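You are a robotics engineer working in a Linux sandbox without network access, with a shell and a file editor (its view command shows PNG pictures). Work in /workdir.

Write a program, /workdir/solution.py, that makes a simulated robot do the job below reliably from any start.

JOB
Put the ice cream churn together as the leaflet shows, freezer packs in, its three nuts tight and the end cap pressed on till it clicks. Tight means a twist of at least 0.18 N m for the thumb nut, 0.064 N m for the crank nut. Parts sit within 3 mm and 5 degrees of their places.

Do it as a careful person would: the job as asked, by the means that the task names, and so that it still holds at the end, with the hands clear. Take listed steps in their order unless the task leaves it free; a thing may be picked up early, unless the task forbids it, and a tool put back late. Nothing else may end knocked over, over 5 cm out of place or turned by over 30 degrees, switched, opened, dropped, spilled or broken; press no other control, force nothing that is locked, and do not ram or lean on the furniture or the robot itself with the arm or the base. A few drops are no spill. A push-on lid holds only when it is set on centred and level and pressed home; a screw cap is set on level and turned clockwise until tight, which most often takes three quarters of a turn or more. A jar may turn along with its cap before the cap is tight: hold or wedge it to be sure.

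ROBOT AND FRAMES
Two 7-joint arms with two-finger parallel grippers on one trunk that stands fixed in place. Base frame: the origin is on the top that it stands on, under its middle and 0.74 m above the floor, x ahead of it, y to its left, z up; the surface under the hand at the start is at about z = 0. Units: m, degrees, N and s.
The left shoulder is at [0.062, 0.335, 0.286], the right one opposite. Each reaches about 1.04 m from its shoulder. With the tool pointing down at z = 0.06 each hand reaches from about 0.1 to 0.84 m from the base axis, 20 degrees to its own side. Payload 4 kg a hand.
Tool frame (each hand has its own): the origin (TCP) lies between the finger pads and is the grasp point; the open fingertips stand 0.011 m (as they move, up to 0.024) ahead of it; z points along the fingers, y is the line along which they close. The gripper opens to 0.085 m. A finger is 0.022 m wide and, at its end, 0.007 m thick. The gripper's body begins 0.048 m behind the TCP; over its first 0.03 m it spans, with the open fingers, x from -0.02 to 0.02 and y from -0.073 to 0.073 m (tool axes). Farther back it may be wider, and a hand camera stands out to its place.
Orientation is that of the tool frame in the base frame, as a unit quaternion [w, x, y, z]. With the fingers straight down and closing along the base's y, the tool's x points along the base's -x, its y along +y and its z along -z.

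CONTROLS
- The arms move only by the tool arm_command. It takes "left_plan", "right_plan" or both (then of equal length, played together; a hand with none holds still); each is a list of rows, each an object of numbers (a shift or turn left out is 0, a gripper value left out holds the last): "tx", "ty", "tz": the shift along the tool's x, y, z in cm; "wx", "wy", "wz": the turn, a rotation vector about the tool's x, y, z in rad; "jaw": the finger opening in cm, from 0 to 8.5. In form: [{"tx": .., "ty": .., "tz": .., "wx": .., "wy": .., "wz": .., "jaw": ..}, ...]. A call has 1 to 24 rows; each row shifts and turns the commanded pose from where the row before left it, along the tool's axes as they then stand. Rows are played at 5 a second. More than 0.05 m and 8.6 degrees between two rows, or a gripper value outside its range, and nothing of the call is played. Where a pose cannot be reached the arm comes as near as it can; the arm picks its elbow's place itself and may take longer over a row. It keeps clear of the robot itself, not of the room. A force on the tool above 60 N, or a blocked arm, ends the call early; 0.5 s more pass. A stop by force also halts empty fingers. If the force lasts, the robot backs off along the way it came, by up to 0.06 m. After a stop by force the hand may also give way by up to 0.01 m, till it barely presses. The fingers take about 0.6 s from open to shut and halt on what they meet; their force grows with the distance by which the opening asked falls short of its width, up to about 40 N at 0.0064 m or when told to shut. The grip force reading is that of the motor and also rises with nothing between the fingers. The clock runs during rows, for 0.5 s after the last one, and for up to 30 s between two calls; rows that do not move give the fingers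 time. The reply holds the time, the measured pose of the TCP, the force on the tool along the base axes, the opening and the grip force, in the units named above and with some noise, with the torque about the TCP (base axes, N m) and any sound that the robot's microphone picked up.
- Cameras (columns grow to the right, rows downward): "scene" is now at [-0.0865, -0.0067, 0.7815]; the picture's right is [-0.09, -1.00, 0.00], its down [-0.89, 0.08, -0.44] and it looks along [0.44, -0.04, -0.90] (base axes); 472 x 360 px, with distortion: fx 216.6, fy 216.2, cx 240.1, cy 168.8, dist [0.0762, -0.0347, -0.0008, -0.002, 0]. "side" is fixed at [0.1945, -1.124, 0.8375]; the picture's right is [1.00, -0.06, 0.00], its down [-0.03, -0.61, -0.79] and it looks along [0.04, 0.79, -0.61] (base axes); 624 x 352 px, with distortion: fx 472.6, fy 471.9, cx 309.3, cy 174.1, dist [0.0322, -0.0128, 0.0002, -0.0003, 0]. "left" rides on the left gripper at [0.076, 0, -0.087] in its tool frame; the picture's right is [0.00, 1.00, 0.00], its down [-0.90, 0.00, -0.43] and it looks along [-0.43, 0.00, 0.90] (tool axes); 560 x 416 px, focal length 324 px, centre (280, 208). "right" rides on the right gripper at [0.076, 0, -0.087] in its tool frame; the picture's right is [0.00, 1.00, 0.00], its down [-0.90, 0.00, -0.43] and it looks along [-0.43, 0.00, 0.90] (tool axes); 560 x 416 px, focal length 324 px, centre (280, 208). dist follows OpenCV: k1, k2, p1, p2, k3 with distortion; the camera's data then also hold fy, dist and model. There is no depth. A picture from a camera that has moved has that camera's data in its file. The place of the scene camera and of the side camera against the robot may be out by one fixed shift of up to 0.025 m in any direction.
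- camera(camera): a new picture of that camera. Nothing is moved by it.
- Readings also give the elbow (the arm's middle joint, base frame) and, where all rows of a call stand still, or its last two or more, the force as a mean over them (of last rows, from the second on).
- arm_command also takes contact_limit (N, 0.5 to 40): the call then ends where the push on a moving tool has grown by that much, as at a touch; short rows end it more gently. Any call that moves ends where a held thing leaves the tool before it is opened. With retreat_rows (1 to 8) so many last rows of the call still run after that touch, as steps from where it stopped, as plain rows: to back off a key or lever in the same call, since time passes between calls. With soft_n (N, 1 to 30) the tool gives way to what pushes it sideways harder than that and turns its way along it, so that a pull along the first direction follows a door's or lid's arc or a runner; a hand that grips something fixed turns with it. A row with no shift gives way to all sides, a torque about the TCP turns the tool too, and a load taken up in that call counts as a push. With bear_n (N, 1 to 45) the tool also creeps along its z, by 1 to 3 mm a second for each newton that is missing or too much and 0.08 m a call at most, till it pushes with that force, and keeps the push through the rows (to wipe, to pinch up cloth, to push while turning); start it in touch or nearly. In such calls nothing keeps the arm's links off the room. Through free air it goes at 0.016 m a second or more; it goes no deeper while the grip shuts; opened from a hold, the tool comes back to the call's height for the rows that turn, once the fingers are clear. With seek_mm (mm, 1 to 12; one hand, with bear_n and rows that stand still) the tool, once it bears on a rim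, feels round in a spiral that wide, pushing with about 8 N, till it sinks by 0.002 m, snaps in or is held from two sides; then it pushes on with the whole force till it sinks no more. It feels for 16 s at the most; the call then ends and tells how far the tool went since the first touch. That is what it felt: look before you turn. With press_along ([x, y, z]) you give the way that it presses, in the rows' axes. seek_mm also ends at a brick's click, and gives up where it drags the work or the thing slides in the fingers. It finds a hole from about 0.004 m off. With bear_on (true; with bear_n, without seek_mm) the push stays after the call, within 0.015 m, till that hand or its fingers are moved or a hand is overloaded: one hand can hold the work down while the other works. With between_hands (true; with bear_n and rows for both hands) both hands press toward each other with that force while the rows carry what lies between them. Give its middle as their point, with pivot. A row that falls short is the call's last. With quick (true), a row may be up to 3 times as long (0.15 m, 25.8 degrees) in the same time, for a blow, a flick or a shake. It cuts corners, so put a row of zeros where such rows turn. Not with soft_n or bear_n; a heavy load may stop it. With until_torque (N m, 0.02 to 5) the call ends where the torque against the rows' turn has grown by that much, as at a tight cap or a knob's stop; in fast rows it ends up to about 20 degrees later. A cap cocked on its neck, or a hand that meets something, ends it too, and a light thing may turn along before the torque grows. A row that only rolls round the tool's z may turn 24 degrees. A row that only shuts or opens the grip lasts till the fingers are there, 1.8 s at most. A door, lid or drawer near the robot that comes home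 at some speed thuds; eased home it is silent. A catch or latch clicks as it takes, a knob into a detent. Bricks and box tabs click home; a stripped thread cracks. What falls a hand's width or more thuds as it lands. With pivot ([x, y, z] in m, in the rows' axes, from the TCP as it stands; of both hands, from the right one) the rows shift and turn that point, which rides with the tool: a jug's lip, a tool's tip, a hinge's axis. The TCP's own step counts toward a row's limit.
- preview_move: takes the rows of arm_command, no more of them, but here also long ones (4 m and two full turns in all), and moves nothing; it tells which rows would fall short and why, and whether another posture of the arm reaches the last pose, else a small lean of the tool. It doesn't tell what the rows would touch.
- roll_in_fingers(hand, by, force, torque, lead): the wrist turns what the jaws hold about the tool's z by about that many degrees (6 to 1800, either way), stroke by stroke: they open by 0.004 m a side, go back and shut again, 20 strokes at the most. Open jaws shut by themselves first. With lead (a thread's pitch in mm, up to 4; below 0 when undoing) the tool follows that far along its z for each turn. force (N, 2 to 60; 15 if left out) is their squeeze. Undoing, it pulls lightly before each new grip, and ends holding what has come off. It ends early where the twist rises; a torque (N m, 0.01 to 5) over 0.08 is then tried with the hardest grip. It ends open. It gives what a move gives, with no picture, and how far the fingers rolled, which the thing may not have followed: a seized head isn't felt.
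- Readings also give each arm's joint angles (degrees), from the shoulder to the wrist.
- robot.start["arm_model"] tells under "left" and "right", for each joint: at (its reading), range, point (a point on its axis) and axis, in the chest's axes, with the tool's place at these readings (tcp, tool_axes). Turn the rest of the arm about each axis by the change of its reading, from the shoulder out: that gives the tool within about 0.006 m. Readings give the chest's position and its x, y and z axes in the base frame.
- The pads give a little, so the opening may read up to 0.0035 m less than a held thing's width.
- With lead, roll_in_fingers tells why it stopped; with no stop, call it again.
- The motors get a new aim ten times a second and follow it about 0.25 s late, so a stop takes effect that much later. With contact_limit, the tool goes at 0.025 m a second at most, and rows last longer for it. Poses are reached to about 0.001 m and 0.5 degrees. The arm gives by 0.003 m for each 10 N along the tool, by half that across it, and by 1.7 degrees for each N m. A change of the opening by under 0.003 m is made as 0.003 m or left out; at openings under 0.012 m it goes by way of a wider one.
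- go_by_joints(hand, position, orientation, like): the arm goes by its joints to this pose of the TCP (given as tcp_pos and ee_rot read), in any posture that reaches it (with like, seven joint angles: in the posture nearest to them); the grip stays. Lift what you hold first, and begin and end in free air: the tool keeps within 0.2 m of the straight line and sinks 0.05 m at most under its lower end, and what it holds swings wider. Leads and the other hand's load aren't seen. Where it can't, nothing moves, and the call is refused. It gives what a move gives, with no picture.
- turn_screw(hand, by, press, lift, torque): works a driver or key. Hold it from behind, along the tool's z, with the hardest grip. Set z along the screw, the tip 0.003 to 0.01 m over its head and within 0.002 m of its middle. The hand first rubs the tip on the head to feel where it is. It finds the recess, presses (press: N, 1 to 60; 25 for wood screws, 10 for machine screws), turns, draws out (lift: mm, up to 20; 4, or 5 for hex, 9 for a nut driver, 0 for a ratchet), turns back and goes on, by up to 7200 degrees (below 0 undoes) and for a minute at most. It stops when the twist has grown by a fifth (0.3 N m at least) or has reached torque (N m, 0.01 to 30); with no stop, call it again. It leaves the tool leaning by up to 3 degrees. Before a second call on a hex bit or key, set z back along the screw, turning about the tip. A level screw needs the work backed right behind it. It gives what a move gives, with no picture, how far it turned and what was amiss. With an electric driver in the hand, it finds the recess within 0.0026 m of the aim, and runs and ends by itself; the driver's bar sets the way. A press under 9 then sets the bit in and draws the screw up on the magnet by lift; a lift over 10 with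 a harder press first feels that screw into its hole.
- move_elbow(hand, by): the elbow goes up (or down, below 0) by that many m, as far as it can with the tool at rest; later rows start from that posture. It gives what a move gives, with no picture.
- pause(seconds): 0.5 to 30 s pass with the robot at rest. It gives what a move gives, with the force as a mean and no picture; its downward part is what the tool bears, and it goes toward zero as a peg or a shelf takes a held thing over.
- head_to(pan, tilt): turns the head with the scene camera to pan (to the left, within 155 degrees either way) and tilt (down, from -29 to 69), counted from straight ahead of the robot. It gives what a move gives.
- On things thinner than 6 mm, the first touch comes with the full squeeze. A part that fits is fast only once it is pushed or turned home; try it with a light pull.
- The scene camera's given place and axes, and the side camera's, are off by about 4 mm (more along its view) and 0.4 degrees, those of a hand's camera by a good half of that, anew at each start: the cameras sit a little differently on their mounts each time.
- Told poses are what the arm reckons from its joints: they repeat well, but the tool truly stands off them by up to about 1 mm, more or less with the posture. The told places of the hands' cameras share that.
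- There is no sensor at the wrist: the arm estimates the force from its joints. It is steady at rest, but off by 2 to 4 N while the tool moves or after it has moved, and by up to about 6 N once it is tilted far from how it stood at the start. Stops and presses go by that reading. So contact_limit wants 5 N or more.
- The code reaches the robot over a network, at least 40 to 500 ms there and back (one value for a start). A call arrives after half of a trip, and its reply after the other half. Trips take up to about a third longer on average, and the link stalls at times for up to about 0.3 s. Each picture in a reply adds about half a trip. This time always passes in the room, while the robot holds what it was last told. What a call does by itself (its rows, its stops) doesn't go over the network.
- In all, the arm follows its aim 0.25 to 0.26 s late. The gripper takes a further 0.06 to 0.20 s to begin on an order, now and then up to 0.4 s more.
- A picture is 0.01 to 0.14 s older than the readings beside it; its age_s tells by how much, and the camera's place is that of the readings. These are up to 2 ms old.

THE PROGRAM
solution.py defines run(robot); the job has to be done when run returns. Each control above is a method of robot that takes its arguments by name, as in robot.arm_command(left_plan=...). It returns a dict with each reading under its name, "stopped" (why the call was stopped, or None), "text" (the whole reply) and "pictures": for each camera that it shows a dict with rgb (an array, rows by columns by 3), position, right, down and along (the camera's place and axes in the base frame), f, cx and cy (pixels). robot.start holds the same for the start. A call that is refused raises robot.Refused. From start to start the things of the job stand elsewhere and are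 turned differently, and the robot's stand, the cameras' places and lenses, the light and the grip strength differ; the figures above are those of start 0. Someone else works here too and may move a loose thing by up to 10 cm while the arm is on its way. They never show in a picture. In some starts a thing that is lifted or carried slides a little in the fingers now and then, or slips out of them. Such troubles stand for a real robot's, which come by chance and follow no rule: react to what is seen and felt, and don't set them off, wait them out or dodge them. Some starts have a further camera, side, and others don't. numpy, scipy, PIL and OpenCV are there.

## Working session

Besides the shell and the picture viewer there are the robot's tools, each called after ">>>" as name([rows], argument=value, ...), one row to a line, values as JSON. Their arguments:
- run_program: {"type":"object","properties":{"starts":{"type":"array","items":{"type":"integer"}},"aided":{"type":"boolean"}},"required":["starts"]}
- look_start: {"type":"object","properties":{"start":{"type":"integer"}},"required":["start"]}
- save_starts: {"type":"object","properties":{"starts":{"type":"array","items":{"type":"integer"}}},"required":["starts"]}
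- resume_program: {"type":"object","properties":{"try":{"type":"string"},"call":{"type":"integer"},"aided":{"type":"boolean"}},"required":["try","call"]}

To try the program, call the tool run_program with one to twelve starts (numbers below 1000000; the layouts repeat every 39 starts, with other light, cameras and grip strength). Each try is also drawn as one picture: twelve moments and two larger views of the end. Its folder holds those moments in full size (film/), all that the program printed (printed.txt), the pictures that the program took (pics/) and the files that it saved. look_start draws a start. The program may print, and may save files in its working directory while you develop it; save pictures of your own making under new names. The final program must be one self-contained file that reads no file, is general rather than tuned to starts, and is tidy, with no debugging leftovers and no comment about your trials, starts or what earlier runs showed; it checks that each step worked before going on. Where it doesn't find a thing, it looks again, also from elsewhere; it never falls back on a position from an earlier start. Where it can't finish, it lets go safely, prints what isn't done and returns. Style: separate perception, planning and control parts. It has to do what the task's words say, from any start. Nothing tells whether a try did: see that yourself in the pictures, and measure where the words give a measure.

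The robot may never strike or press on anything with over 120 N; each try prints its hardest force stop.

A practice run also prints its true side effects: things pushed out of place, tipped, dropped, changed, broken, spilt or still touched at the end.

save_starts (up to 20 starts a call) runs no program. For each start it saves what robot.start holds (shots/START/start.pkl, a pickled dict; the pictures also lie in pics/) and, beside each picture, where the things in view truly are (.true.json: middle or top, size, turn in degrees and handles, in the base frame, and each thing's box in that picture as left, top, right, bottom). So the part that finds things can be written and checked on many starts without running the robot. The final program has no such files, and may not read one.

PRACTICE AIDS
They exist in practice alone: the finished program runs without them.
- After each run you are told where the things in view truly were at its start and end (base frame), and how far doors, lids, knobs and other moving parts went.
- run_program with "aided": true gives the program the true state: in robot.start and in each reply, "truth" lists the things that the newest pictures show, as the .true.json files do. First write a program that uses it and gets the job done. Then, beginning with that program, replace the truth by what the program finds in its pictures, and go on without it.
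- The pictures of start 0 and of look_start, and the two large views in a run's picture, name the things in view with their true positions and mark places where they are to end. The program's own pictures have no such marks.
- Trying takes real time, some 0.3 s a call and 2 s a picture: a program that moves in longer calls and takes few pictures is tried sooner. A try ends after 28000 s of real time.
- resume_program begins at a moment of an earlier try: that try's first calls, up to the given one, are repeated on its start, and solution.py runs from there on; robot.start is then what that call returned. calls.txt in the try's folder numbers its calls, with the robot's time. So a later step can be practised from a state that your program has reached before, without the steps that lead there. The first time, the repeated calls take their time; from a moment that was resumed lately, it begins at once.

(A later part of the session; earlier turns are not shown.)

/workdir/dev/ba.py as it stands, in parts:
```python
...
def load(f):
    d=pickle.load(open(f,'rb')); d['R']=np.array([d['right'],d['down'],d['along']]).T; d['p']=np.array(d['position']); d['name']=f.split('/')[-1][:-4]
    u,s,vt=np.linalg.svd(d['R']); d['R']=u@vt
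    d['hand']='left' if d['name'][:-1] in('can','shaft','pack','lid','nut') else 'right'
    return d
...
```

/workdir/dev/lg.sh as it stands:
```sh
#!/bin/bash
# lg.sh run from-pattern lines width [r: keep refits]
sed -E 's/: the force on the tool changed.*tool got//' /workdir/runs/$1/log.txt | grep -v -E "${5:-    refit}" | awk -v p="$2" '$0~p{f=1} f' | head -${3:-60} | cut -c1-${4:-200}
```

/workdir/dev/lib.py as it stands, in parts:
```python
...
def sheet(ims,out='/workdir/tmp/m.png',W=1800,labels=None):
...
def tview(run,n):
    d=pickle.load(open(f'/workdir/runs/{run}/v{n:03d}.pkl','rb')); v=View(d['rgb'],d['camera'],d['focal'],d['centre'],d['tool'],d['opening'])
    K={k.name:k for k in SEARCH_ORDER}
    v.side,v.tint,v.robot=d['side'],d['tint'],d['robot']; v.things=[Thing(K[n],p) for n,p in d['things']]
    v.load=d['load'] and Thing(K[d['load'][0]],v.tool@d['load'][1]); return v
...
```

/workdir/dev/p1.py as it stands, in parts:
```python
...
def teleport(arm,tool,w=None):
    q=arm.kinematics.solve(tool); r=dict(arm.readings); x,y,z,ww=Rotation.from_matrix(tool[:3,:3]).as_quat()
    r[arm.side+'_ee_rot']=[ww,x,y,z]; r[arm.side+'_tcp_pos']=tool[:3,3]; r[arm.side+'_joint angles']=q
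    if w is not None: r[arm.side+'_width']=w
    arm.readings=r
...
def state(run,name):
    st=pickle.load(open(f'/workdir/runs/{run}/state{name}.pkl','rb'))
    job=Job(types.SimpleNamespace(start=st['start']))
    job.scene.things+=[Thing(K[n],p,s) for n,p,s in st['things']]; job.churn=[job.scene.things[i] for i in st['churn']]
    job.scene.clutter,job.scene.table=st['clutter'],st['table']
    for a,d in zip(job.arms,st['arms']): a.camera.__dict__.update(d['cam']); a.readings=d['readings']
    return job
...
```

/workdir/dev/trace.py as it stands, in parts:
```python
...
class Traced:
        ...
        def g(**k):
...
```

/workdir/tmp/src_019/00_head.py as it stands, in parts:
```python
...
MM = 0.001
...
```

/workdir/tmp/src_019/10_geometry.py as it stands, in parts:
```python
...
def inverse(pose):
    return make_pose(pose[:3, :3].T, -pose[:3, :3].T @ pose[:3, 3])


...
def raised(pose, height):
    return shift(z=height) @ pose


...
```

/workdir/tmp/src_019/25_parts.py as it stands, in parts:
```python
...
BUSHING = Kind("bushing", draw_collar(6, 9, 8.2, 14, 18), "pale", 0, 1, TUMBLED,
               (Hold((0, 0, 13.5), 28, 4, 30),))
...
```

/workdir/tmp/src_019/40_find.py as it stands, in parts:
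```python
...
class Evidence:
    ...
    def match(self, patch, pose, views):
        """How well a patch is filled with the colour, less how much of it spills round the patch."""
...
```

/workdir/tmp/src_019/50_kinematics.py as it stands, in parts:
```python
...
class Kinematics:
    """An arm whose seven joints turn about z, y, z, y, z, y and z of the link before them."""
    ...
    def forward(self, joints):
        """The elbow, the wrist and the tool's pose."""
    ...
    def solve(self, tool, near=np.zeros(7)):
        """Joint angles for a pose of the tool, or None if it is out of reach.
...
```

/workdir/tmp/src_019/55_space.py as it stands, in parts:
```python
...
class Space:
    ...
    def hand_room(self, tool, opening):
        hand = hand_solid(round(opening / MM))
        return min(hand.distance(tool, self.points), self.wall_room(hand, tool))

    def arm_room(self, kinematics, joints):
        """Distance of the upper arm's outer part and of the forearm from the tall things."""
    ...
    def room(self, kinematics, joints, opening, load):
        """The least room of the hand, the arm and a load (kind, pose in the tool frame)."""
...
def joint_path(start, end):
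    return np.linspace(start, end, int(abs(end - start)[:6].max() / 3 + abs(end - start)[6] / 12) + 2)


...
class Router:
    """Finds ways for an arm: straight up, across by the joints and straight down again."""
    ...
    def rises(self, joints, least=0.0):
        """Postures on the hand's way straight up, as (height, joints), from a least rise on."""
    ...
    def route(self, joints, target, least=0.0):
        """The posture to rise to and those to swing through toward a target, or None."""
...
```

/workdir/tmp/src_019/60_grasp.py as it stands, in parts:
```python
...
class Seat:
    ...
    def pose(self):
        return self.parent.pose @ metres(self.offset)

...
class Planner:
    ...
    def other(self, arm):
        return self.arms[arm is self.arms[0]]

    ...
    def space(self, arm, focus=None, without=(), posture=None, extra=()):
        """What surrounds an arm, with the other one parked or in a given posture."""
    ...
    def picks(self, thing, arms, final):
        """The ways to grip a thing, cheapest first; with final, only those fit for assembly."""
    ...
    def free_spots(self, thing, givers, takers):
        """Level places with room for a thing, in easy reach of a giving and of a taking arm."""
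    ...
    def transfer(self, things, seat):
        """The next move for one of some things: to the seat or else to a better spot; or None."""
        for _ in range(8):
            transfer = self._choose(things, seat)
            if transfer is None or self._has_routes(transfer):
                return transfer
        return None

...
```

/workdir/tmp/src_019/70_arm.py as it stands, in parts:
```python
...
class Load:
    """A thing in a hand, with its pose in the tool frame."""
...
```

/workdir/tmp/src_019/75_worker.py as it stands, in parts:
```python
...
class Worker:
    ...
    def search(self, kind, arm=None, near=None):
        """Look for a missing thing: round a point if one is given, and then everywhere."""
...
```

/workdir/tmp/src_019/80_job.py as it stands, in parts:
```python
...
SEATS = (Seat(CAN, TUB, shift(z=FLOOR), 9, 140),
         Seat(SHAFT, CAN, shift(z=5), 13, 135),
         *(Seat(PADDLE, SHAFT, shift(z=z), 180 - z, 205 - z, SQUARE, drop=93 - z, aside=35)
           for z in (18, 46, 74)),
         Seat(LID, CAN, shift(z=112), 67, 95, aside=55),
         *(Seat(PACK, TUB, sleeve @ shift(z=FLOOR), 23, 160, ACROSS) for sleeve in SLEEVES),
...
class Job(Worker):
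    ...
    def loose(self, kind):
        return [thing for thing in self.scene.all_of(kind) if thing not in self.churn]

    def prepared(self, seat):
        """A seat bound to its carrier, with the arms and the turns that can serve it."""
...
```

```bash
cd /workdir; for s in 84 91 98 93; do echo "=== $s"; sed -E 's/: the force on the tool changed.*tool got//' runs/019_start$s/log.txt | grep -v "    refit" | grep -m1 -B4 -A7 "missed its grip" | cut -c1-150; done; dev/lg.sh 019_start96 "step 18" 75 150
```

```text
=== 84
  plan right [416.8 -411.5 22.0] pitch 0 hold 0 cost 0.848 final 0.4s
  update v20 paddle True [-0.0 -1.4 0.0][0.0 -0.0 -0.1] tilt 0.0003 score 0.757
  plan right [416.8 -412.9 22.0] pitch 0 hold 0 cost 0.751 final 0.2s
  # 79 arm_ r {'contact_limit': 7} F [-0.9 0.1 1.4]  stopped in row 5 (right hand)
  TROUBLE 80 v20 the right hand missed its grip
  close right w 32.1
== step 3 paddle call 80 t 200 real 433 rss 208
  plan right [416.8 -412.9 22.0] pitch 0 hold 0 cost 0.841 final 0.4s
  update v21 paddle True [-14.7 27.3 0.0][-0.0 0.0 4.5] tilt 4.31e-05 score 0.626
  plan right [402.0 -385.6 22.0] pitch 0 hold 0 cost 0.749 final 0.2s
  update v22 paddle True [0.4 -0.4 -0.0][-0.0 -0.0 -0.2] tilt 0.00025 score 0.689
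  plan right [402.4 -385.9 22.0] pitch 0 hold 0 cost 0.711 final 0.2s
=== 91
== step 4 paddle call 86 t 209 real 445 rss 207
  plan right [465.5 -361.0 22.0] pitch 0 hold 0 cost 1.52 final 0.3s
  update v22 paddle True [0.5 -0.1 0.0][0.0 -0.0 0.0] tilt 0.000162 score 0.725
  plan right [465.9 -361.1 22.0] pitch 0 hold 0 cost 0.764 final 0.2s
  TROUBLE 98 v22 the right hand missed its grip
  close right w 32
== step 4 paddle call 98 t 236 real 473 rss 208
  plan right [465.9 -361.1 22.0] pitch 0 hold 0 cost 0.856 final 0.3s
  update v23 paddle True [-54.9 14.6 -0.0][0.0 0.0 4.5] tilt 0.000136 score 0.743
  plan right [411.0 -346.5 22.0] pitch 0 hold 0 cost 0.783 final 0.2s
  update v24 paddle True [0.0 -0.1 -0.0][0.0 0.0 -0.0] tilt 0.00018 score 0.769
  plan right [411.0 -346.6 22.0] pitch 0 hold 0 cost 0.763 final 0.2s
=== 98
== step 4 paddle call 83 t 213 real 448 rss 210
  plan right [502.8 -503.4 14.0] pitch 0 hold 0 cost 1.38 final 0.3s
  update v22 paddle True [0.5 -0.5 0.0][0.0 -0.0 0.2] tilt 0.000146 score 0.642
  plan right [503.3 -503.9 14.0] pitch 0 hold 0 cost 0.805 final 0.2s
  TROUBLE 95 v22 the right hand missed its grip
  close right w 32
== step 4 paddle call 95 t 241 real 476 rss 210
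  plan right [503.3 -503.9 14.0] pitch 0 hold 0 cost 0.892 final 0.3s
  update v23 paddle True [26.5 -90.1 0.0][0.0 0.0 -6.2] tilt 0.000221 score 0.556
  plan right [529.8 -594.0 14.0] pitch 0 hold 0 cost 0.825 final 0.2s
  update v24 paddle True [-0.1 -0.5 -0.0][0.0 0.0 0.0] tilt 0.000294 score 0.722
  plan right [529.6 -594.4 14.0] pitch 0 hold 0 cost 0.875 final 0.2s
=== 93
  plan left [171.2 454.2 19.0] pitch -20 hold 0 cost 4.34 final 0.3s
  update v29 lid True [-0.6 -0.9 -0.0][-0.0 0.0 0.0] tilt 0.000316 score 0.871
  plan left [170.7 453.3 19.0] pitch -20 hold 0 cost 4.23 final 0.3s
  # 133 arm_ l {'contact_limit': 7} F [-0.1 -1.6 -1.2]  stopped in row 5 (left hand)
  TROUBLE 134 v29 the left hand missed its grip
  close left w 42
== step 6 lid call 134 t 321 real 625 rss 207
  plan left [170.7 453.3 19.0] pitch -20 hold 0 cost 11.2 final 0.3s
  update v30 lid True [23.7 -18.7 0.0][-0.0 -0.0 -0.0] tilt 0.000526 score 0.873
  update v31 lid True [0.0 0.0 -0.0][0.0 -0.0 -0.0] tilt 0.000264 score 0.856
  plan right [194.4 434.7 19.0] pitch 20 hold 0 cost 9.27 final 0.4s
  update v32 lid True [1.3 -1.1 -0.0][0.0 -0.0 0.0] tilt 7.14e-05 score 0.899
== step 18 end cap call 449 t 1491 real 4418 rss 269
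  plan right [486.8 -504.1 9.1] pitch 60 hold 0 cost 11.5 to [510.0 -500.0 0.0] tilt 0 1.1s
  update v89 end cap True [0.7 -0.9 -0.0][-0.1 -0.9 -2.2] tilt 88 score 0.68
  plan right [487.5 -505.2 9.2] pitch 60 hold 0 cost 10.8 to [510.0 -500.0 0.0] tilt 0 1.1s
  TROUBLE 461 v89 the right hand missed its grip
  close right w 32
== step 18 end cap call 461 t 1522 real 4454 rss 269
  plan right [487.5 -505.2 9.2] pitch 60 hold 0 cost 17.8 to [490.0 -560.0 0.0] tilt 0 1.7s
  update v90 end cap True [-1.2 10.1 0.1][0.1 0.6 4.4] tilt 88.6 score 0.665
  update v91 end cap True [0.4 -0.0 0.2][0.2 0.1 -0.0] tilt 88.7 score 0.73
  plan right [486.8 -494.6 9.4] pitch 60 hold 0 cost 20 to [510.0 -500.0 0.0] tilt 0 1.7s
  TROUBLE 472 v91 the right hand missed its grip
  close right w 32
== step 18 end cap call 472 t 1544 real 4484 rss 269
  plan right [486.8 -494.6 9.4] pitch 60 hold 0 cost 27 to [510.0 -500.0 0.0] tilt 0 1.6s
  update v92 end cap True [-2.0 3.2 -0.6][-0.3 0.0 5.0] tilt 88.7 score 0.672
  update v93 end cap True [0.5 -0.8 0.3][-0.0 -0.3 2.5] tilt 88.4 score 0.733
  plan right [485.4 -491.2 9.1] pitch 75 hold 0 cost 7.76 to [504.8 -495.2 8.9] tilt 90 2.9s
  update v94 end cap True [-0.4 0.0 -0.3][0.0 0.3 0.4] tilt 88.7 score 0.74
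  plan right [485.1 -491.1 8.7] pitch 75 hold 0 cost 7.52 to [503.4 -497.3 8.8] tilt 90 2.9s
  close right w 17.7
  grip 483 w 17.7 [-0.8 -0.2 0.3][-0.0 -0.0 0.4]
  inhand v95 [0.9 -0.0 -0.9][0.1 2.0 -0.0] sup 0.837 117
  # 488 arm_ r {'contact_limit': 7} F [-1.9 -0.9 -0.1]  stopped in row 6 (right hand)
  plan right [510.0 -500.0 8.8] pitch 60 hold 0 cost 13.1 to [510.0 -500.0 0.0] tilt 0 1.0s
  update v96 end cap True [-1.6 0.8 0.0][-0.5 -1.3 -1.4] tilt 88.6 score 0.629
  update v97 end cap True [0.7 -0.4 0.5][-0.2 0.1 0.3] tilt 88.6 score 0.705
  plan right [509.1 -499.7 9.5] pitch 60 hold 0 cost 11.1 to [510.0 -500.0 0.0] tilt 0 1.0s
  TROUBLE 501 v97 the right hand missed its grip
  close right w 32
== step 18 end cap call 501 t 1602 real 4572 rss 269
  plan right [509.1 -499.7 9.5] pitch 60 hold 0 cost 18 to [510.0 -500.0 0.0] tilt 0 1.0s
  update v98 end cap True [-3.5 12.1 -0.4][-88.4 40.2 -0.9] tilt 90.6 score 0.701
  update v99 end cap True [0.7 -0.4 0.7][-3.7 1.5 0.0] tilt 90.5 score 0.67
  plan right [506.3 -488.1 9.5] pitch 60 hold 0 cost 11.8 to [510.0 -480.0 0.0] tilt 0 1.0s
  TROUBLE 512 v99 the right hand missed its grip
  close right w 32
== step 18 end cap call 512 t 1622 real 4598 rss 269
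  plan right [506.3 -488.1 9.5] pitch 60 hold 0 cost 18.8 to [510.0 -480.0 0.0] tilt 0 1.1s
  update v100 end cap True [-0.0 9.3 -0.5][-2.6 -1.2 4.7] tilt 88.4 score 0.62
  update v101 end cap True [0.3 -0.2 0.3][1.9 -0.6 0.2] tilt 88.5 score 0.622
  plan right [506.8 -478.4 9.6] pitch 60 hold 0 cost 19 to [510.0 -540.0 0.0] tilt 0 1.5s
  TROUBLE 523 v101 the right hand missed its grip
  close right w 32
== step 18 end cap call 523 t 1642 real 4626 rss 269
  plan right [506.8 -478.4 9.6] pitch 60 hold 0 cost 25.9 to [510.0 -540.0 0.0] tilt 0 1.5s
  update v102 end cap True [-3.8 -4.4 -0.6][-0.2 0.1 4.2] tilt 88.5 score 0.664
  update v103 end cap True [0.6 -0.1 0.6][0.1 0.1 -0.3] tilt 88.7 score 0.663
  plan right [503.7 -482.5 9.6] pitch 60 hold 0 cost 32.5 to [510.0 -540.0 0.0] tilt 0 1.6s
  TROUBLE 534 v103 the right hand missed its grip
  close right w 32
== step 18 end cap call 534 t 1664 real 4656 rss 269
  plan right [503.7 -482.5 9.6] pitch 75 hold 0 cost 8.01 to [504.2 -475.9 9.3] tilt 90 3.4s
  update v104 end cap True [-1.2 9.5 -0.9][0.2 -0.3 5.5] tilt 88.4 score 0.738
  update v105 end cap True [0.4 -0.1 0.5][-0.1 0.1 0.2] tilt 88.6 score 0.729
  plan right [502.9 -472.4 9.2] pitch 75 hold 0 cost 7.55 to [509.9 -472.9 8.9] tilt 90 5.6s
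  close right w 17.7
  grip 543 w 17.7 [-0.4 0.4 0.7][0.3 -0.1 0.2]
  inhand v106 [0.8 -0.0 -0.8][-0.0 2.1 0.0] sup 0.846 117
  # 548 arm_ r {'contact_limit': 7} F [-0.7 -0.3 0.2]  stopped in row 7 (right hand)
  plan right [510.0 -480.0 8.8] pitch 60 hold 0 cost 9.33 to [510.0 -480.0 0.0] tilt 0 1.4s
  update v107 end cap True [1.0 2.1 0.2][-1.7 -0.5 0.0] tilt 88.4 score 0.639
  update v108 end cap True [0.1 -0.7 0.5][0.1 -0.2 -0.0] tilt 88.5 score 0.652
  plan right [511.1 -478.6 9.7] pitch 52 hold 0 cost 8.93 to [510.0 -480.0 0.0] tilt 0 1.4s
  close right w 17.7
  grip 559 w 17.7 [0.5 -0.1 -0.2][-0.2 -0.0 0.4]
  inhand v109 [1.0 -0.0 -1.0][-0.1 1.6 0.0] sup 0.863 115
  # 568 arm_ r {'contact_limit': 7} F [-1.5 -0.7 -0.9]  stopped in row 6 (right hand)
  plan right [510.0 -480.0 7.1] pitch 0 hold 0 cost 1.45 final 0.3s
  update v110 end cap True [-0.2 0.1 0.0][0.0 -0.0 0.0] tilt 7.91e-05 score 0.768
  plan right [509.8 -479.9 7.1] pitch 0 hold 0 cost 0.705 final 0.3s
  close right w 17.7
  grip 580 w 17.7 [0.4 -0.3 -0.2][-0.1 0.0 -0.2]
  inhand v111 [0.5 0.0 -0.6][0.0 -0.7 -0.0] sup 0.823 120
  # 588 arm_ r {'contact_limit': 7} F [-1.0 -0.3 2.2]  stopped in row 7 (right hand)
```

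```bash
cd /workdir; for s in 91 92 93; do echo "=== $s"; sed -E 's/: the force on the tool changed.*tool got//' runs/019_start$s/log.txt | grep -v -E "    refit|REFUSED|refused a move" | grep -E -B2 -A1 "swing|finds no way" | cut -c1-150; done
```

```text
=== 91
  close right w 20.8
  grip 226 w 20.8 [-0.0 -0.5 0.2][-0.0 -0.2 0.0]
  swing right [19.7 27.2 0.5 95.2 -46.6 56.2 -78.4] [48.1 59.7 -0.0 39.7 -40.0 40.6 53.7]
  swing right [20.2 25.2 1.2 92.4 -44.8 59.8 -82.2] [48.1 62.5 -0.0 44.8 -47.0 34.9 62.5]
  swing right [20.9 22.1 2.2 85.4 -41.7 67.5 -89.6] [48.1 64.3 -0.0 46.3 -50.9 32.6 67.2]
  # 233 arm_ r {} F [-2.8 -0.8 0.0]  heard: thud|stopped in row 5 (right hand): the held thing left the tool; the commanded pose is now the measured o
--
  close right w 20.8
  grip 254 w 20.8 [0.4 -1.4 0.0][0.4 -0.3 -0.1]
  swing right [22.4 26.8 3.4 95.5 -47.9 55.9 -79.5] [48.0 60.0 -0.0 38.5 -39.2 41.7 52.7]
  swing right [23.0 24.8 4.2 92.6 -45.8 59.4 -83.5] [48.0 62.7 -0.0 43.8 -46.0 35.8 61.3]
  swing right [23.7 21.7 5.3 85.7 -42.5 67.0 -91.0] [48.0 64.5 -0.0 45.5 -49.7 33.5 65.8]
  swing right [24.0 19.8 6.3 66.4 -39.1 83.6 -104.7] [48.0 61.2 -0.0 41.5 -42.5 38.5 56.9]
  TROUBLE 262 v48 the right arm finds no way
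  inhand v49 [-0.2 -0.0 4.4][0.3 2.7 -0.0] sup 0.573 315
--
== step 13 thumb nut call 371 t 1050 real 2055 rss 246
  plan right [171.7 347.3 7.0] pitch -10 hold 0 cost 3.62 to [370.0 320.0 8.0] tilt 0 1.1s
  TROUBLE 375 v66 the left arm finds no way
== step 13 thumb nut call 375 t 1060 real 2065 rss 246
=== 92
== step 5 paddle call 102 t 222 real 480 rss 205
  plan left [182.5 -354.8 22.0] pitch 20 hold 0 cost 9.06 final 0.2s
  swing left [46.2 12.6 -2.6 106.2 0.6 62.4 6.5] [77.3 40.4 0.0 69.0 -6.4 51.4 17.8]
  swing left [46.1 10.8 -2.8 102.5 0.5 67.9 6.5] [77.3 42.0 0.0 71.8 -6.8 47.0 18.5]
  swing left [45.7 8.4 -3.1 93.9 0.4 78.8 6.6] [77.3 42.0 0.0 71.8 -6.8 47.0 18.5]
  swing left [45.5 8.1 -3.6 72.3 0.5 100.7 6.6] [77.3 39.1 0.0 65.8 -6.0 55.9 17.2]
  TROUBLE 110 v24 the left arm finds no way
== step 5 paddle call 110 t 230 real 488 rss 205
  plan left [182.5 -354.8 22.0] pitch -20 hold 0 cost 10.8 final 0.2s
  swing left [45.5 8.1 -3.6 72.3 0.5 100.7 6.6] [77.3 42.0 0.0 71.8 -6.8 47.0 -161.5]
  swing left [45.6 9.0 -3.7 65.7 0.6 106.5 6.4] [77.3 42.0 0.0 71.8 -6.8 47.0 -161.5]
  swing left [45.6 9.0 -3.7 65.7 0.6 106.5 6.4] [77.3 42.0 0.0 71.8 -6.8 47.0 -161.5]
  swing left [45.6 9.0 -3.7 65.7 0.6 106.5 6.4] [77.3 39.1 0.0 65.8 -6.0 55.9 -162.8]
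  TROUBLE 115 v24 the left arm finds no way
== step 5 paddle call 115 t 233 real 493 rss 205
--
  close right w 26
  grip 371 w 26 [-0.2 -0.4 0.6][-0.2 0.0 -0.3]
  swing right [58.9 59.6 -3.3 56.3 -24.2 42.6 -125.5] [73.8 56.9 -0.0 88.6 -26.3 -27.5 16.4]
  swing right [59.3 57.5 -2.4 55.0 -23.8 45.9 -127.0] [73.8 56.9 -0.0 88.6 -26.3 -27.5 16.4]
  swing right [59.9 54.2 -0.8 50.5 -22.9 53.3 -130.4] [73.8 53.6 -0.0 88.8 -29.3 -24.7 19.8]
  swing right [60.7 51.9 1.7 32.8 -21.3 72.0 -137.8] [73.8 47.4 -0.0 88.0 -39.1 -18.9 30.3]
  TROUBLE 379 v69 the right arm finds no way
  inhand v70 [0.1 -0.0 -0.7][0.0 0.6 0.0] sup 0.689 154
=== 93
  close left w 17.7
  grip 566 w 17.7 [0.6 0.3 1.1][-0.0 -0.1 0.1]
  swing left [67.8 53.4 10.7 113.7 12.5 -49.7 -12.7] [71.4 47.8 0.0 82.5 33.8 27.6 121.5]
  swing left [67.4 49.0 10.2 114.2 13.7 -45.9 -13.1] [71.4 47.8 0.0 82.5 33.8 27.6 121.5]
  swing left [67.5 40.6 10.3 113.9 16.9 -37.5 -15.6] [71.4 45.2 0.0 81.2 30.2 30.8 125.6]
  swing left [62.1 26.2 2.4 108.3 25.0 -17.5 -21.1] [71.4 40.8 0.0 77.6 24.7 38.0 132.2]
  TROUBLE 574 v105 the left arm finds no way
  swing left [62.1 26.2 2.4 108.3 25.0 -17.5 -21.1] [72.9 41.9 0.0 102.7 59.2 18.2 92.9]
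  inhand v106 [-0.1 -0.1 -0.9][-0.0 -1.2 -0.0] sup 0.705 109
--
  close right w 17.7
  grip 610 w 17.7 [0.9 0.1 0.1][-0.3 -0.3 -0.2]
  swing right [-25.4 46.6 -3.3 127.0 -47.7 52.0 -8.2] [2.8 42.1 -0.0 110.5 -28.6 61.1 158.9]
  swing right [-25.0 41.5 -2.5 127.1 -45.6 55.9 -12.1] [2.8 38.3 -0.0 109.8 -27.5 65.0 156.5]
  swing right [-24.2 31.8 -1.5 125.8 -42.0 64.5 -20.2] [2.8 34.7 -0.0 108.7 -26.6 69.1 154.2]
  # 617 arm_ r {} F [2.0 -0.5 -2.5]  heard: thud|stopped in row 7 (right hand): the held thing left the tool; the commanded pose is now the measured o
```

```bash
cd /workdir; sed -n 226,231p runs/019_start91/calls.txt | cut -c1-300; grep -h -A2 REFUSED runs/01[5-9]_*/log.txt | grep swing | awk '{print $2,$10,$11,$12,$13,$14,$15,$16}' | sort | awk '{k=$1 $2; if(k!=l)print; l=k}' | head -50
```

```text
226 530.8 s arm_command
227 533.6 s arm_command
228 535.5 s arm_command
229 537.6 s arm_command
230 539.7 s arm_command
231 542.0 s arm_command
left [-41.7 27.9 0.0 122.7 96.1 -48.8 -38.1]
left [55.5 37.4 0.0 123.4 84.8 -39.8 -27.4]
left [57.2 42.8 0.0 120.6 80.0 -39.7 -23.3]
left [66.1 40.7 0.0 131.7 38.8 -39.0 -6.6]
left [71.4 40.8 0.0 77.6 24.7 38.0 132.2]
left [72.9 41.9 0.0 102.7 59.2 18.2 92.9]
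left [77.3 39.1 0.0 65.8 -6.0 55.9 -162.8]
right [2.8 34.7 -0.0 108.7 -26.6 69.1 154.2]
right [48.0 60.0 -0.0 38.5 -39.2 41.7 52.7]
right [48.1 59.7 -0.0 39.7 -40.0 40.6 53.7]
right [59.9 55.2 -0.0 63.1 -103.2 -9.0 98.6]
right [73.8 47.4 -0.0 88.0 -39.1 -18.9 30.3]
```

```bash
cd /workdir; dev/lg.sh 019_start89 "step 14" 22 170; cd dev; python - <<'E'
from lib import *
ims=[]
for run,n in [('019_start88',18),('019_start88',19),('019_start88',21)]:
    ims.append(tview(run,n).rgb)
sheet(ims)
E
```

```text
== step 14 bushing call 389 t 1208 real 2663 rss 252
  plan left [177.6 -209.6 12.5] pitch 60 hold 0 cost 7.85 to [150.0 -140.0 0.0] tilt 0 1.5s
  update v78 bushing False [0.0 0.0 0.0][0.0 0.0 0.0] tilt 56 score 0.877
  update v79 bushing True [0.1 1.0 -0.7][0.6 0.0 -2.8] tilt 56.4 score 0.657
  plan left [177.5 -208.4 11.7] pitch 60 hold 0 cost 7.15 to [150.0 -140.0 0.0] tilt 0 1.5s
  update v80 bushing True [-1.7 -0.7 0.1][-11.1 -2.8 8.3] tilt 51 score 0.867
  update v81 bushing True [0.7 0.4 -1.0][1.2 -0.7 0.3] tilt 52.3 score 0.828
  plan left [176.8 -208.6 11.4] pitch -45 hold 0 cost 6.52 to [150.0 -140.0 0.0] tilt 0 1.6s
  update v82 bushing True [-0.0 -0.2 1.5][1.9 -0.6 -0.9] tilt 54.1 score 0.86
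  plan left [176.7 -208.9 12.6] pitch 60 hold 0 cost 7.75 to [150.0 -140.0 0.0] tilt 0 1.4s
  update v83 bushing True [0.2 0.3 0.2][2.3 0.7 -0.6] tilt 55.2 score 0.872
  plan left [176.8 -208.8 12.6] pitch 60 hold 0 cost 6.94 to [150.0 -140.0 0.0] tilt 0 1.5s
  close left w 26.9
  grip 415 w 26.9 [-0.2 -0.5 -0.3][-0.2 -0.2 -0.1]
  # 417 go_b l {} F [0.6 -0.1 -1.3]  heard: thud|stopped (left hand): the held thing left the tool; the commanded pose is now the measured one
  TROUBLE 417 v83 the bushing slipped out of the fingers
  swing left [51.4 46.0 -0.6 64.8 -45.4 108.3 129.0] [51.9 46.8 0.0 63.3 -46.4 109.0 128.6]
  # 418 arm_ l {'contact_limit': 7} F [1.8 -1.6 -2.8]  heard: thud, thud
  TROUBLE 492 v115 the bushing is nowhere to be seen
== step 14 bushing call 492 t 1405 real 2904 rss 276
  TROUBLE 556 v143 the bushing is nowhere to be seen
== step 14 bushing call 556 t 1502 real 3018 rss 282
```

View /workdir/tmp/m.png

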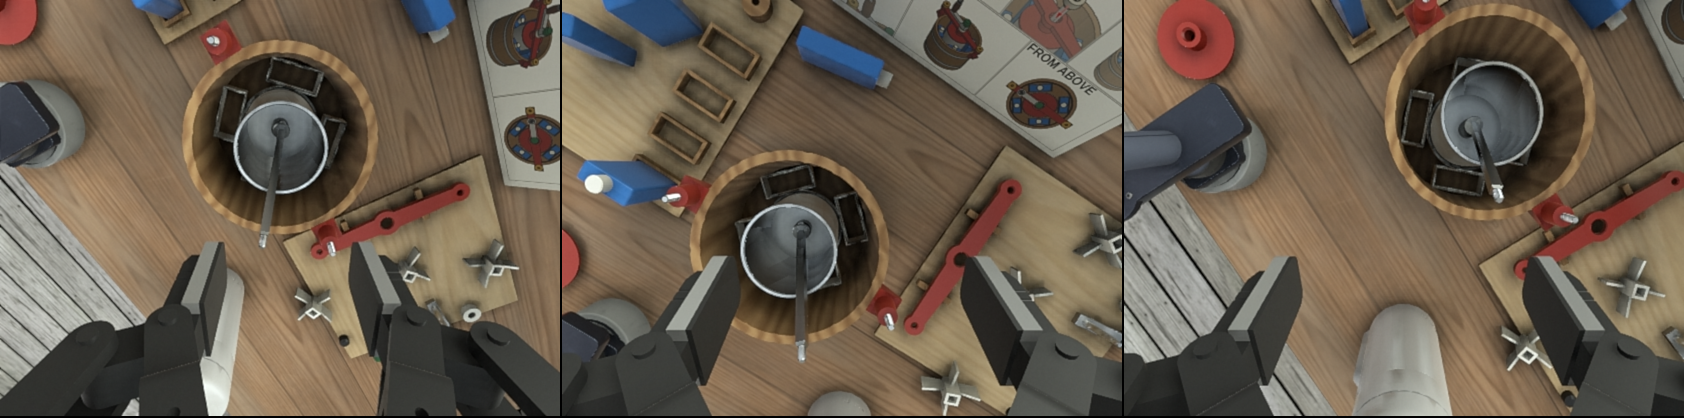

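```bash
cd /workdir/dev; cat > sl.py <<'E'
from lib import *
import re,sys
d=pickle.load(open('/workdir/shots/0/start.pkl','rb')); KIN={s:Kinematics(d['arm_model'][s],d['chest position']) for s in('left','right')}
for f in sorted(glob.glob(f'/workdir/runs/{sys.argv[1]}/log.txt')):
    L=open(f).read().split('\n'); ng=0
    for i,l in enumerate(L):
        if l.startswith('  grip '): g=l.split()[1]; ng+=1
        if l.startswith('  plan') and '[' in l: pl=l
        if 'slipped out' in l and 'TROUBLE' in l:
            m=re.match(r'\s*swing (\w+) \[(.*?)\]',L[i+1]); p=''
            if m: p=(KIN[m[1]].forward(np.array(m[2].split(),float))[2][:3,3]*1000).round().astype(int)
            fd=next((x for x in L[i+1:i+14] if x.startswith('  found')),'')
            print(f.split('/')[-2][:3],f.split('start')[1][:-8],l.split('the ')[1].split(' slip')[0],'grip#',ng,'+',int(l.split()[1])-int(g) if g.isdigit() else '',re.search(r'\[.*?\]',pl)[0],'final' if 'final' in pl else 'relay',p,' '.join(fd.split()[2:]).split('[')[-1])
E
python sl.py '01[4-9]_*'
```

```text
014 11 freezer pack grip# 11 + 2 [529.1 -318.8 54.8] final [ 521 -121  212] 530.7 -143.8 54.8] tilt 0.000558 0.659
014 13 freezer pack grip# 11 + 1 [550.7 -623.4 54.8] final  590.7 -693.0 27.0] tilt 90.1 0.708
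014 13 freezer pack grip# 13 + 1 [551.8 -617.9 27.6] relay  553.4 -615.7 27.0] tilt 90 0.7
014 17 freezer pack grip# 10 + 1 [452.3 126.8 10.2] relay  388.9 61.5 10.0] tilt 89.6 0.779
014 6 lid grip# 6 + 1 [211.1 151.2 19.0] final  210.1 150.5 19.0] tilt 5.57e-05 0.933
014 8 lid grip# 6 + 1 [79.3 190.2 11.0] final  81.6 188.7 11.0] tilt 6.68e-05 0.936
014 8 lid grip# 7 + 1 [80.9 188.8 11.0] final  80.2 189.6 11.0] tilt 6.15e-05 0.93
014 8 freezer pack grip# 10 + 1 [280.0 158.1 62.8] final  281.8 158.4 62.8] tilt 0.000111 0.503
017 23 thumb nut grip# 13 + 2 [369.7 321.0 15.0] final [379 293 106] 374.5 295.5 15.0] tilt 1.82e-05 0.884
017 23 thumb nut grip# 14 + 2 [295.9 299.3 15.0] final [292 264 108] 293.1 277.3 15.0] tilt 2.7e-06 0.896
017 23 thumb nut grip# 16 + 1 [175.9 350.1 7.0] relay  
017 26 freezer pack grip# 8 + 1 [389.3 115.3 62.8] final  387.7 115.9 62.8] tilt 9.94e-05 0.652
017 34 crank grip# 16 + 2 [317.3 -397.5 40.0] final [ 327 -318  181] 348.3 -280.1 16.7] tilt 93.2 0.742
018 39 shaft grip# 2 + 2 [462.2 149.7 101.0] final [398  62 325] 468.4 134.7 98.0] tilt 0.000164 0.509
018 55 thumb nut grip# 13 + 4 [284.3 649.5 15.0] relay  548.8 -57.5 7.0] tilt 6.27e-05 0.911
018 55 thumb nut grip# 14 + 2 [549.7 -60.3 7.0] final [445  77 216] 452.8 77.2 15.0] tilt 4.48e-05 0.893
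018 58 bridge grip# 11 + 1 [312.7 112.9 21.1] final  312.8 114.9 22.0] tilt 9.73e-05 0.769
018 58 thumb nut grip# 13 + 2 [300.2 656.0 15.0] final [369 595 102] 351.7 608.2 15.0] tilt 4.63e-05 0.836
018 68 freezer pack grip# 8 + 1 [288.6 155.7 62.8] final  288.9 155.9 62.8] tilt 0.000219 0.54
018 68 bushing grip# 17 + 1 [191.8 -204.9 17.0] final  126.7 -220.7 9.0] tilt 180 0.825
019 86 bridge grip# 11 + 1 [337.0 -204.1 22.0] final  336.4 -202.2 22.0] tilt 7.95e-05 0.79
019 88 shaft grip# 2 + 2 [461.2 50.0 101.0] final [ 272 -138  320] 466.2 36.0 101.0] tilt 0.00014 0.507
019 89 freezer pack grip# 10 + 1 [273.5 267.9 49.1] relay  347.6 274.9 14.4] tilt 88.4 0.829
019 89 bushing grip# 17 + 2 [176.8 -208.8 12.6] relay [ 165 -134  310] 
019 91 freezer pack grip# 10 + 7 [476.8 27.8 26.5] relay  477.2 30.0 26.9] tilt 89.9 0.726
019 92 thumb nut grip# 14 + 1 [351.6 420.2 15.0] final  348.8 402.4 20.7] tilt 89.7 0.774
019 93 end cap grip# 24 + 7 [312.2 -212.6 16.6] relay  218.8 -103.1 17.1] tilt 22.5 0.624
```

```bash
cd /workdir/dev; export OMP_NUM_THREADS=1 OPENBLAS_NUM_THREADS=1; cat > tmp1.py <<'E'
from p1 import *
for st in('13','13r'):
    job=state('019_start91',st); a=job.arms[0]; print(a.joints,a.pose[:3,3])
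    for least in(0,0.03,0.06,0.12): print(job.planner.route(a,a.parking,least))
mx=[]
for f in glob.glob('/workdir/runs/01[789]_*/v???.pkl'):
    d=pickle.load(open(f,'rb')); q=job.arms[d['side']=='right'].kinematics.solve(d['tool'])
    if q is not None and q[0]>64: mx.append((q.round().tolist(),d['side']))
for m in sorted(mx)[-14:]: print(m)
E
python tmp1.py; grep -h stock ../runs/01[789]_*/log.txt | grep -o "shaft:[0-9.]*" | sort | head -4
```

```text
[ 49.4  23.  -35.7  96.6  14.6  65.1  33.3] [ 0.1674 -0.0734  0.2342]
(array([74.8031, 18.2875,  0.    , 93.0825,  0.0385, 68.6187, 47.6228]), [array([ 6.7457, 12.9993,  0.    , 88.9021,  0.0175, 78.0936, 23.4737]), array([-61.3118,   7.711 ,   0.    ,  84.7217,  -0.0036,  87.5684,  -0.6753])])
(array([74.8031, 18.2875,  0.    , 93.0825,  0.0385, 68.6187, 47.6228]), [array([ 6.7471, 13.0098,  0.    , 86.1551,  0.0175, 80.8301, 23.4721]), array([-61.3088,   7.732 ,   0.    ,  79.2277,  -0.0036,  93.0414,  -0.6786])])
(array([74.8031, 16.9734,  0.    , 89.1835,  0.0373, 73.8318, 47.6264]), [array([ 6.7471, 12.5663,  0.    , 81.2035,  0.0169, 86.2252, 23.4737]), array([-61.3088,   8.1591,   0.    ,  73.2235,  -0.0036,  98.6185,  -0.679 ])])
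(array([74.8031, 15.4253,  0.    , 80.1712,  0.036 , 84.3922, 47.6333]), [array([ 6.7471, 12.2256,  0.    , 73.3848,  0.0162, 94.3845, 23.4769]), array([-61.3088,   9.0259,   0.    ,  66.5985,  -0.0037, 104.3768,  -0.6794])])
[ 53.3  19.8 -37.4  55.2  12.5 108.5  37.4] [ 0.1679 -0.0741  0.4741]
(array([ 53.3,  19.8, -37.4,  55.2,  12.5, 108.5,  37.4]), [array([ -4.0059,  13.7555, -18.7   ,  69.9608,   6.2482,  98.0342,  18.3623]), array([-61.3118,   7.711 ,   0.    ,  84.7217,  -0.0036,  87.5684,  -0.6753])])
(array([ 53.3,  19.8, -37.4,  55.2,  12.5, 108.5,  37.4]), [array([ -4.0044,  13.766 , -18.7   ,  67.2138,   6.2482, 100.7707,  18.3607]), array([-61.3088,   7.732 ,   0.    ,  79.2277,  -0.0036,  93.0414,  -0.6786])])
(array([ 53.3,  19.8, -37.4,  55.2,  12.5, 108.5,  37.4]), [array([ -4.0044,  13.9796, -18.7   ,  64.2118,   6.2482, 103.5592,  18.3605]), array([-61.3088,   8.1591,   0.    ,  73.2235,  -0.0036,  98.6185,  -0.679 ])])
(array([ 53.3,  19.8, -37.4,  55.2,  12.5, 108.5,  37.4]), [array([ -4.0044,  14.4129, -18.7   ,  60.8992,   6.2482, 106.4384,  18.3603]), array([-61.3088,   9.0259,   0.    ,  66.5985,  -0.0037, 104.3768,  -0.6794])])
([87.0, 37.0, 0.0, 99.0, 28.0, 26.0, 157.0], 'left')
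([87.0, 37.0, 0.0, 99.0, 29.0, 26.0, 156.0], 'left')
([87.0, 37.0, 0.0, 99.0, 29.0, 26.0, 157.0], 'left')
([87.0, 41.0, -0.0, 86.0, -0.0, 53.0, 63.0], 'right')
([87.0, 43.0, -0.0, 82.0, -0.0, 55.0, -117.0], 'right')
([87.0, 43.0, 0.0, 85.0, 15.0, 57.0, 90.0], 'left')
([88.0, 30.0, -0.0, 89.0, 13.0, 59.0, 4.0], 'right')
([88.0, 43.0, 0.0, 84.0, 17.0, 52.0, -152.0], 'left')
([90.0, 30.0, 0.0, 112.0, 40.0, 22.0, 9.0], 'left')
([91.0, 5.0, 0.0, 103.0, 1.0, 54.0, -1.0], 'left')
([92.0, 5.0, 0.0, 104.0, -0.0, 54.0, 1.0], 'left')
([92.0, 36.0, 0.0, 96.0, 20.0, 67.0, -58.0], 'left')
([92.0, 40.0, -0.0, 89.0, 0.0, 50.0, -109.0], 'right')
([93.0, 36.0, 0.0, 98.0, 31.0, 37.0, 56.0], 'left')
shaft:0.66
shaft:0.67
shaft:0.68
shaft:0.68
```

```bash
cd /workdir; for f in runs/01[5-9]_*/log.txt; do awk -v f=$f '/REFUSED/{n++; next} /refused a move|swing/{next} {if(n){printf "%s n=%d next: %s\n", f, n, substr($0,1,70)}; n=0}' $f; done | cut -c6-; cd dev; cat > tmp1.py <<'E'
from p1 import *
job=state('019_start89','14'); seat=job.prepared(SEATS[13]); t=job.loose(BUSHING)[0]; tr=job.planner.transfer([t],seat); p=tr.pick; arm=p.arm
teleport(job.other(arm),job.other(arm).parking); teleport(arm,p.tool,p.hold.width*MM); arm.load=Load(t,p.hold,p.in_hand); job.scene.things.remove(t)
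target=raised(tr.goal,0.04)@inverse(p.in_hand); sp=job.planner.space(arm); R=Router(sp,arm.kinematics,arm.opening,arm.burden)
for (h,a),(h2,b) in zip(R.rises(arm.joints)[1:],R.rises(arm.kinematics.solve(target))):
    print(round(h,2),round(h2,2),min(sp.room(arm.kinematics,q,arm.opening,arm.burden) for q in joint_path(a,b)),min(sp.arm_room(arm.kinematics,q) for q in joint_path(a,b)),min(sp.hand_room(arm.kinematics.forward(q)[2],arm.opening) for q in joint_path(a,b)))
print(job.planner.free_spots(t,job.arms,job.arms))
print([(p.arm.side,p.pitch,round(p.cost,1)) for p in job.planner.picks(t,job.arms,False)][:30])
E
python tmp1.py
```

```text
017_start22/log.txt n=1 next:   # 252 arm_ l {} F [-2.2 -3.1 4.7]  stopped in row 24 (left hand): th
017_start22/log.txt n=1 next:   update v51 freezer pack False [0.0 0.0 0.0][0.0 0.0 0.0] tilt 0 scor
017_start28/log.txt n=1 next:   inhand v47 [-0.6 0.0 0.2][0.1 -0.2 -0.0] sup 0.621 378
017_start28/log.txt n=1 next:   # 261 arm_ l {} F [0.1 3.0 -1.8]  stopped in row 6 (left hand): the 
017_start28/log.txt n=1 next:   update v59 freezer pack False [0.0 0.0 0.0][0.0 0.0 0.0] tilt 0 scor
017_start28/log.txt n=1 next:   inhand v66 [-0.6 0.2 0.1][0.1 -0.1 0.0] sup 0.607 380
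017_start31/log.txt n=1 next:   inhand v45 [-1.1 0.0 0.3][-0.0 -0.1 0.0] sup 0.671 382
017_start31/log.txt n=1 next:   update v54 freezer pack False [0.0 0.0 0.0][0.0 0.0 0.0] tilt 0 scor
017_start32/log.txt n=1 next:   inhand v41 [-0.9 0.0 1.0][0.1 -0.1 -0.0] sup 0.666 376
017_start32/log.txt n=1 next:   inhand v68 [-0.7 -0.0 1.0][0.0 -0.3 -0.0] sup 0.87 236
017_start32/log.txt n=1 next:   update v97 freezer pack False [0.0 0.0 0.0][0.0 0.0 0.0] tilt 0 scor
018_start43/log.txt n=1 next:   inhand v43 [-0.8 0.0 -0.0][-0.1 0.1 0.0] sup 0.606 345
018_start48/log.txt n=4 next:   TROUBLE 225 v41 the right arm finds no way
018_start63/log.txt n=2 next:   TROUBLE 339 v66 the left arm finds no way
018_start63/log.txt n=1 next:   TROUBLE 343 v66 the left arm finds no way
018_start63/log.txt n=1 next:   inhand v67 [-0.2 -0.0 0.2][-0.0 2.9 0.0] sup 0.813 140
019_start91/log.txt n=3 next:   # 233 arm_ r {} F [-2.8 -0.8 0.0]  heard: thud|stopped in row 5 (rig
019_start91/log.txt n=4 next:   TROUBLE 262 v48 the right arm finds no way
019_start92/log.txt n=4 next:   TROUBLE 110 v24 the left arm finds no way
019_start92/log.txt n=4 next:   TROUBLE 115 v24 the left arm finds no way
019_start92/log.txt n=4 next:   TROUBLE 379 v69 the right arm finds no way
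019_start93/log.txt n=4 next:   TROUBLE 574 v105 the left arm finds no way
019_start93/log.txt n=1 next:   inhand v106 [-0.1 -0.1 -0.9][-0.0 -1.2 -0.0] sup 0.705 109
019_start93/log.txt n=3 next:   # 617 arm_ r {} F [2.0 -0.5 -2.5]  heard: thud|stopped in row 7 (rig
0.07 0.07 -0.0021463182460284037 0.049406804075866485 0.011319257318973541
0.1 0.1 0.011390246450901031 0.049113744449383 0.011390246450901031
0.13 0.13 0.011461243033409119 0.04896961472658986 0.011461243033409119
0.16 0.16 0.011532232165336609 0.04894590803950966 0.011532232165336609
0.19 0.19 0.011603221297264099 0.04903441324340104 0.011603221297264099
0.22 0.22 0.011674217879772186 0.049213667069085316 0.011674217879772186
0.25 0.25 0.011745207011699677 0.04946296256803354 0.011745207011699677
0.28 0.28 0.013807028532028198 0.04976263765040501 0.013807028532028198
0.31 0.31 0.014812692999839783 0.050086691670407295 0.014812692999839783
0.34 0.34 0.016548313200473785 0.05040653506836302 0.016548313200473785
[array([ 0.15, -0.14,  0.  ]), array([ 0.23 , -0.14 ,  0.008]), array([ 0.37, -0.38,  0.  ]), array([ 0.43, -0.34,  0.  ]), array([ 0.43, -0.4 ,  0.  ]), array([ 0.49, -0.3 ,  0.  ]), array([ 0.49, -0.36,  0.  ]), array([ 0.53, -0.2 ,  0.  ]), array([ 0.55, -0.26,  0.  ]), array([ 0.49, -0.42,  0.  ]), array([ 0.55, -0.32,  0.  ]), array([ 0.55, -0.38,  0.  ]), array([ 0.53, -0.14,  0.  ]), array([ 0.35 , -0.12 ,  0.008])]
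[('left', -52, np.float64(4.9)), ('left', 60, np.float64(5.1)), ('left', -60, np.float64(5.2)), ('left', 60, np.float64(5.3)), ('left', -52, np.float64(5.9)), ('left', -60, np.float64(6.1)), ('left', 75, np.float64(6.8)), ('left', 75, np.float64(6.9)), ('left', -75, np.float64(6.9)), ('left', -75, np.float64(7.0)), ('left', -52, np.float64(8.1)), ('left', 75, np.float64(8.2)), ('left', -75, np.float64(8.4)), ('right', -75, np.float64(8.9)), ('right', -90, np.float64(9.1)), ('right', -75, np.float64(9.3)), ('right', -75, np.float64(9.5)), ('left', -90, np.float64(9.8)), ('left', 60, np.float64(9.8)), ('left', 90, np.float64(9.8)), ('right', 75, np.float64(9.9)), ('right', 75, np.float64(10.1)), ('right', -90, np.float64(10.1)), ('right', 90, np.float64(11.1)), ('right', -90, np.float64(11.5)), ('left', 90, np.float64(11.5)), ('left', -105, np.float64(12.4)), ('left', -90, np.float64(12.5)), ('right', 90, np.float64(12.6)), ('right', -105, np.float64(12.6))]
```

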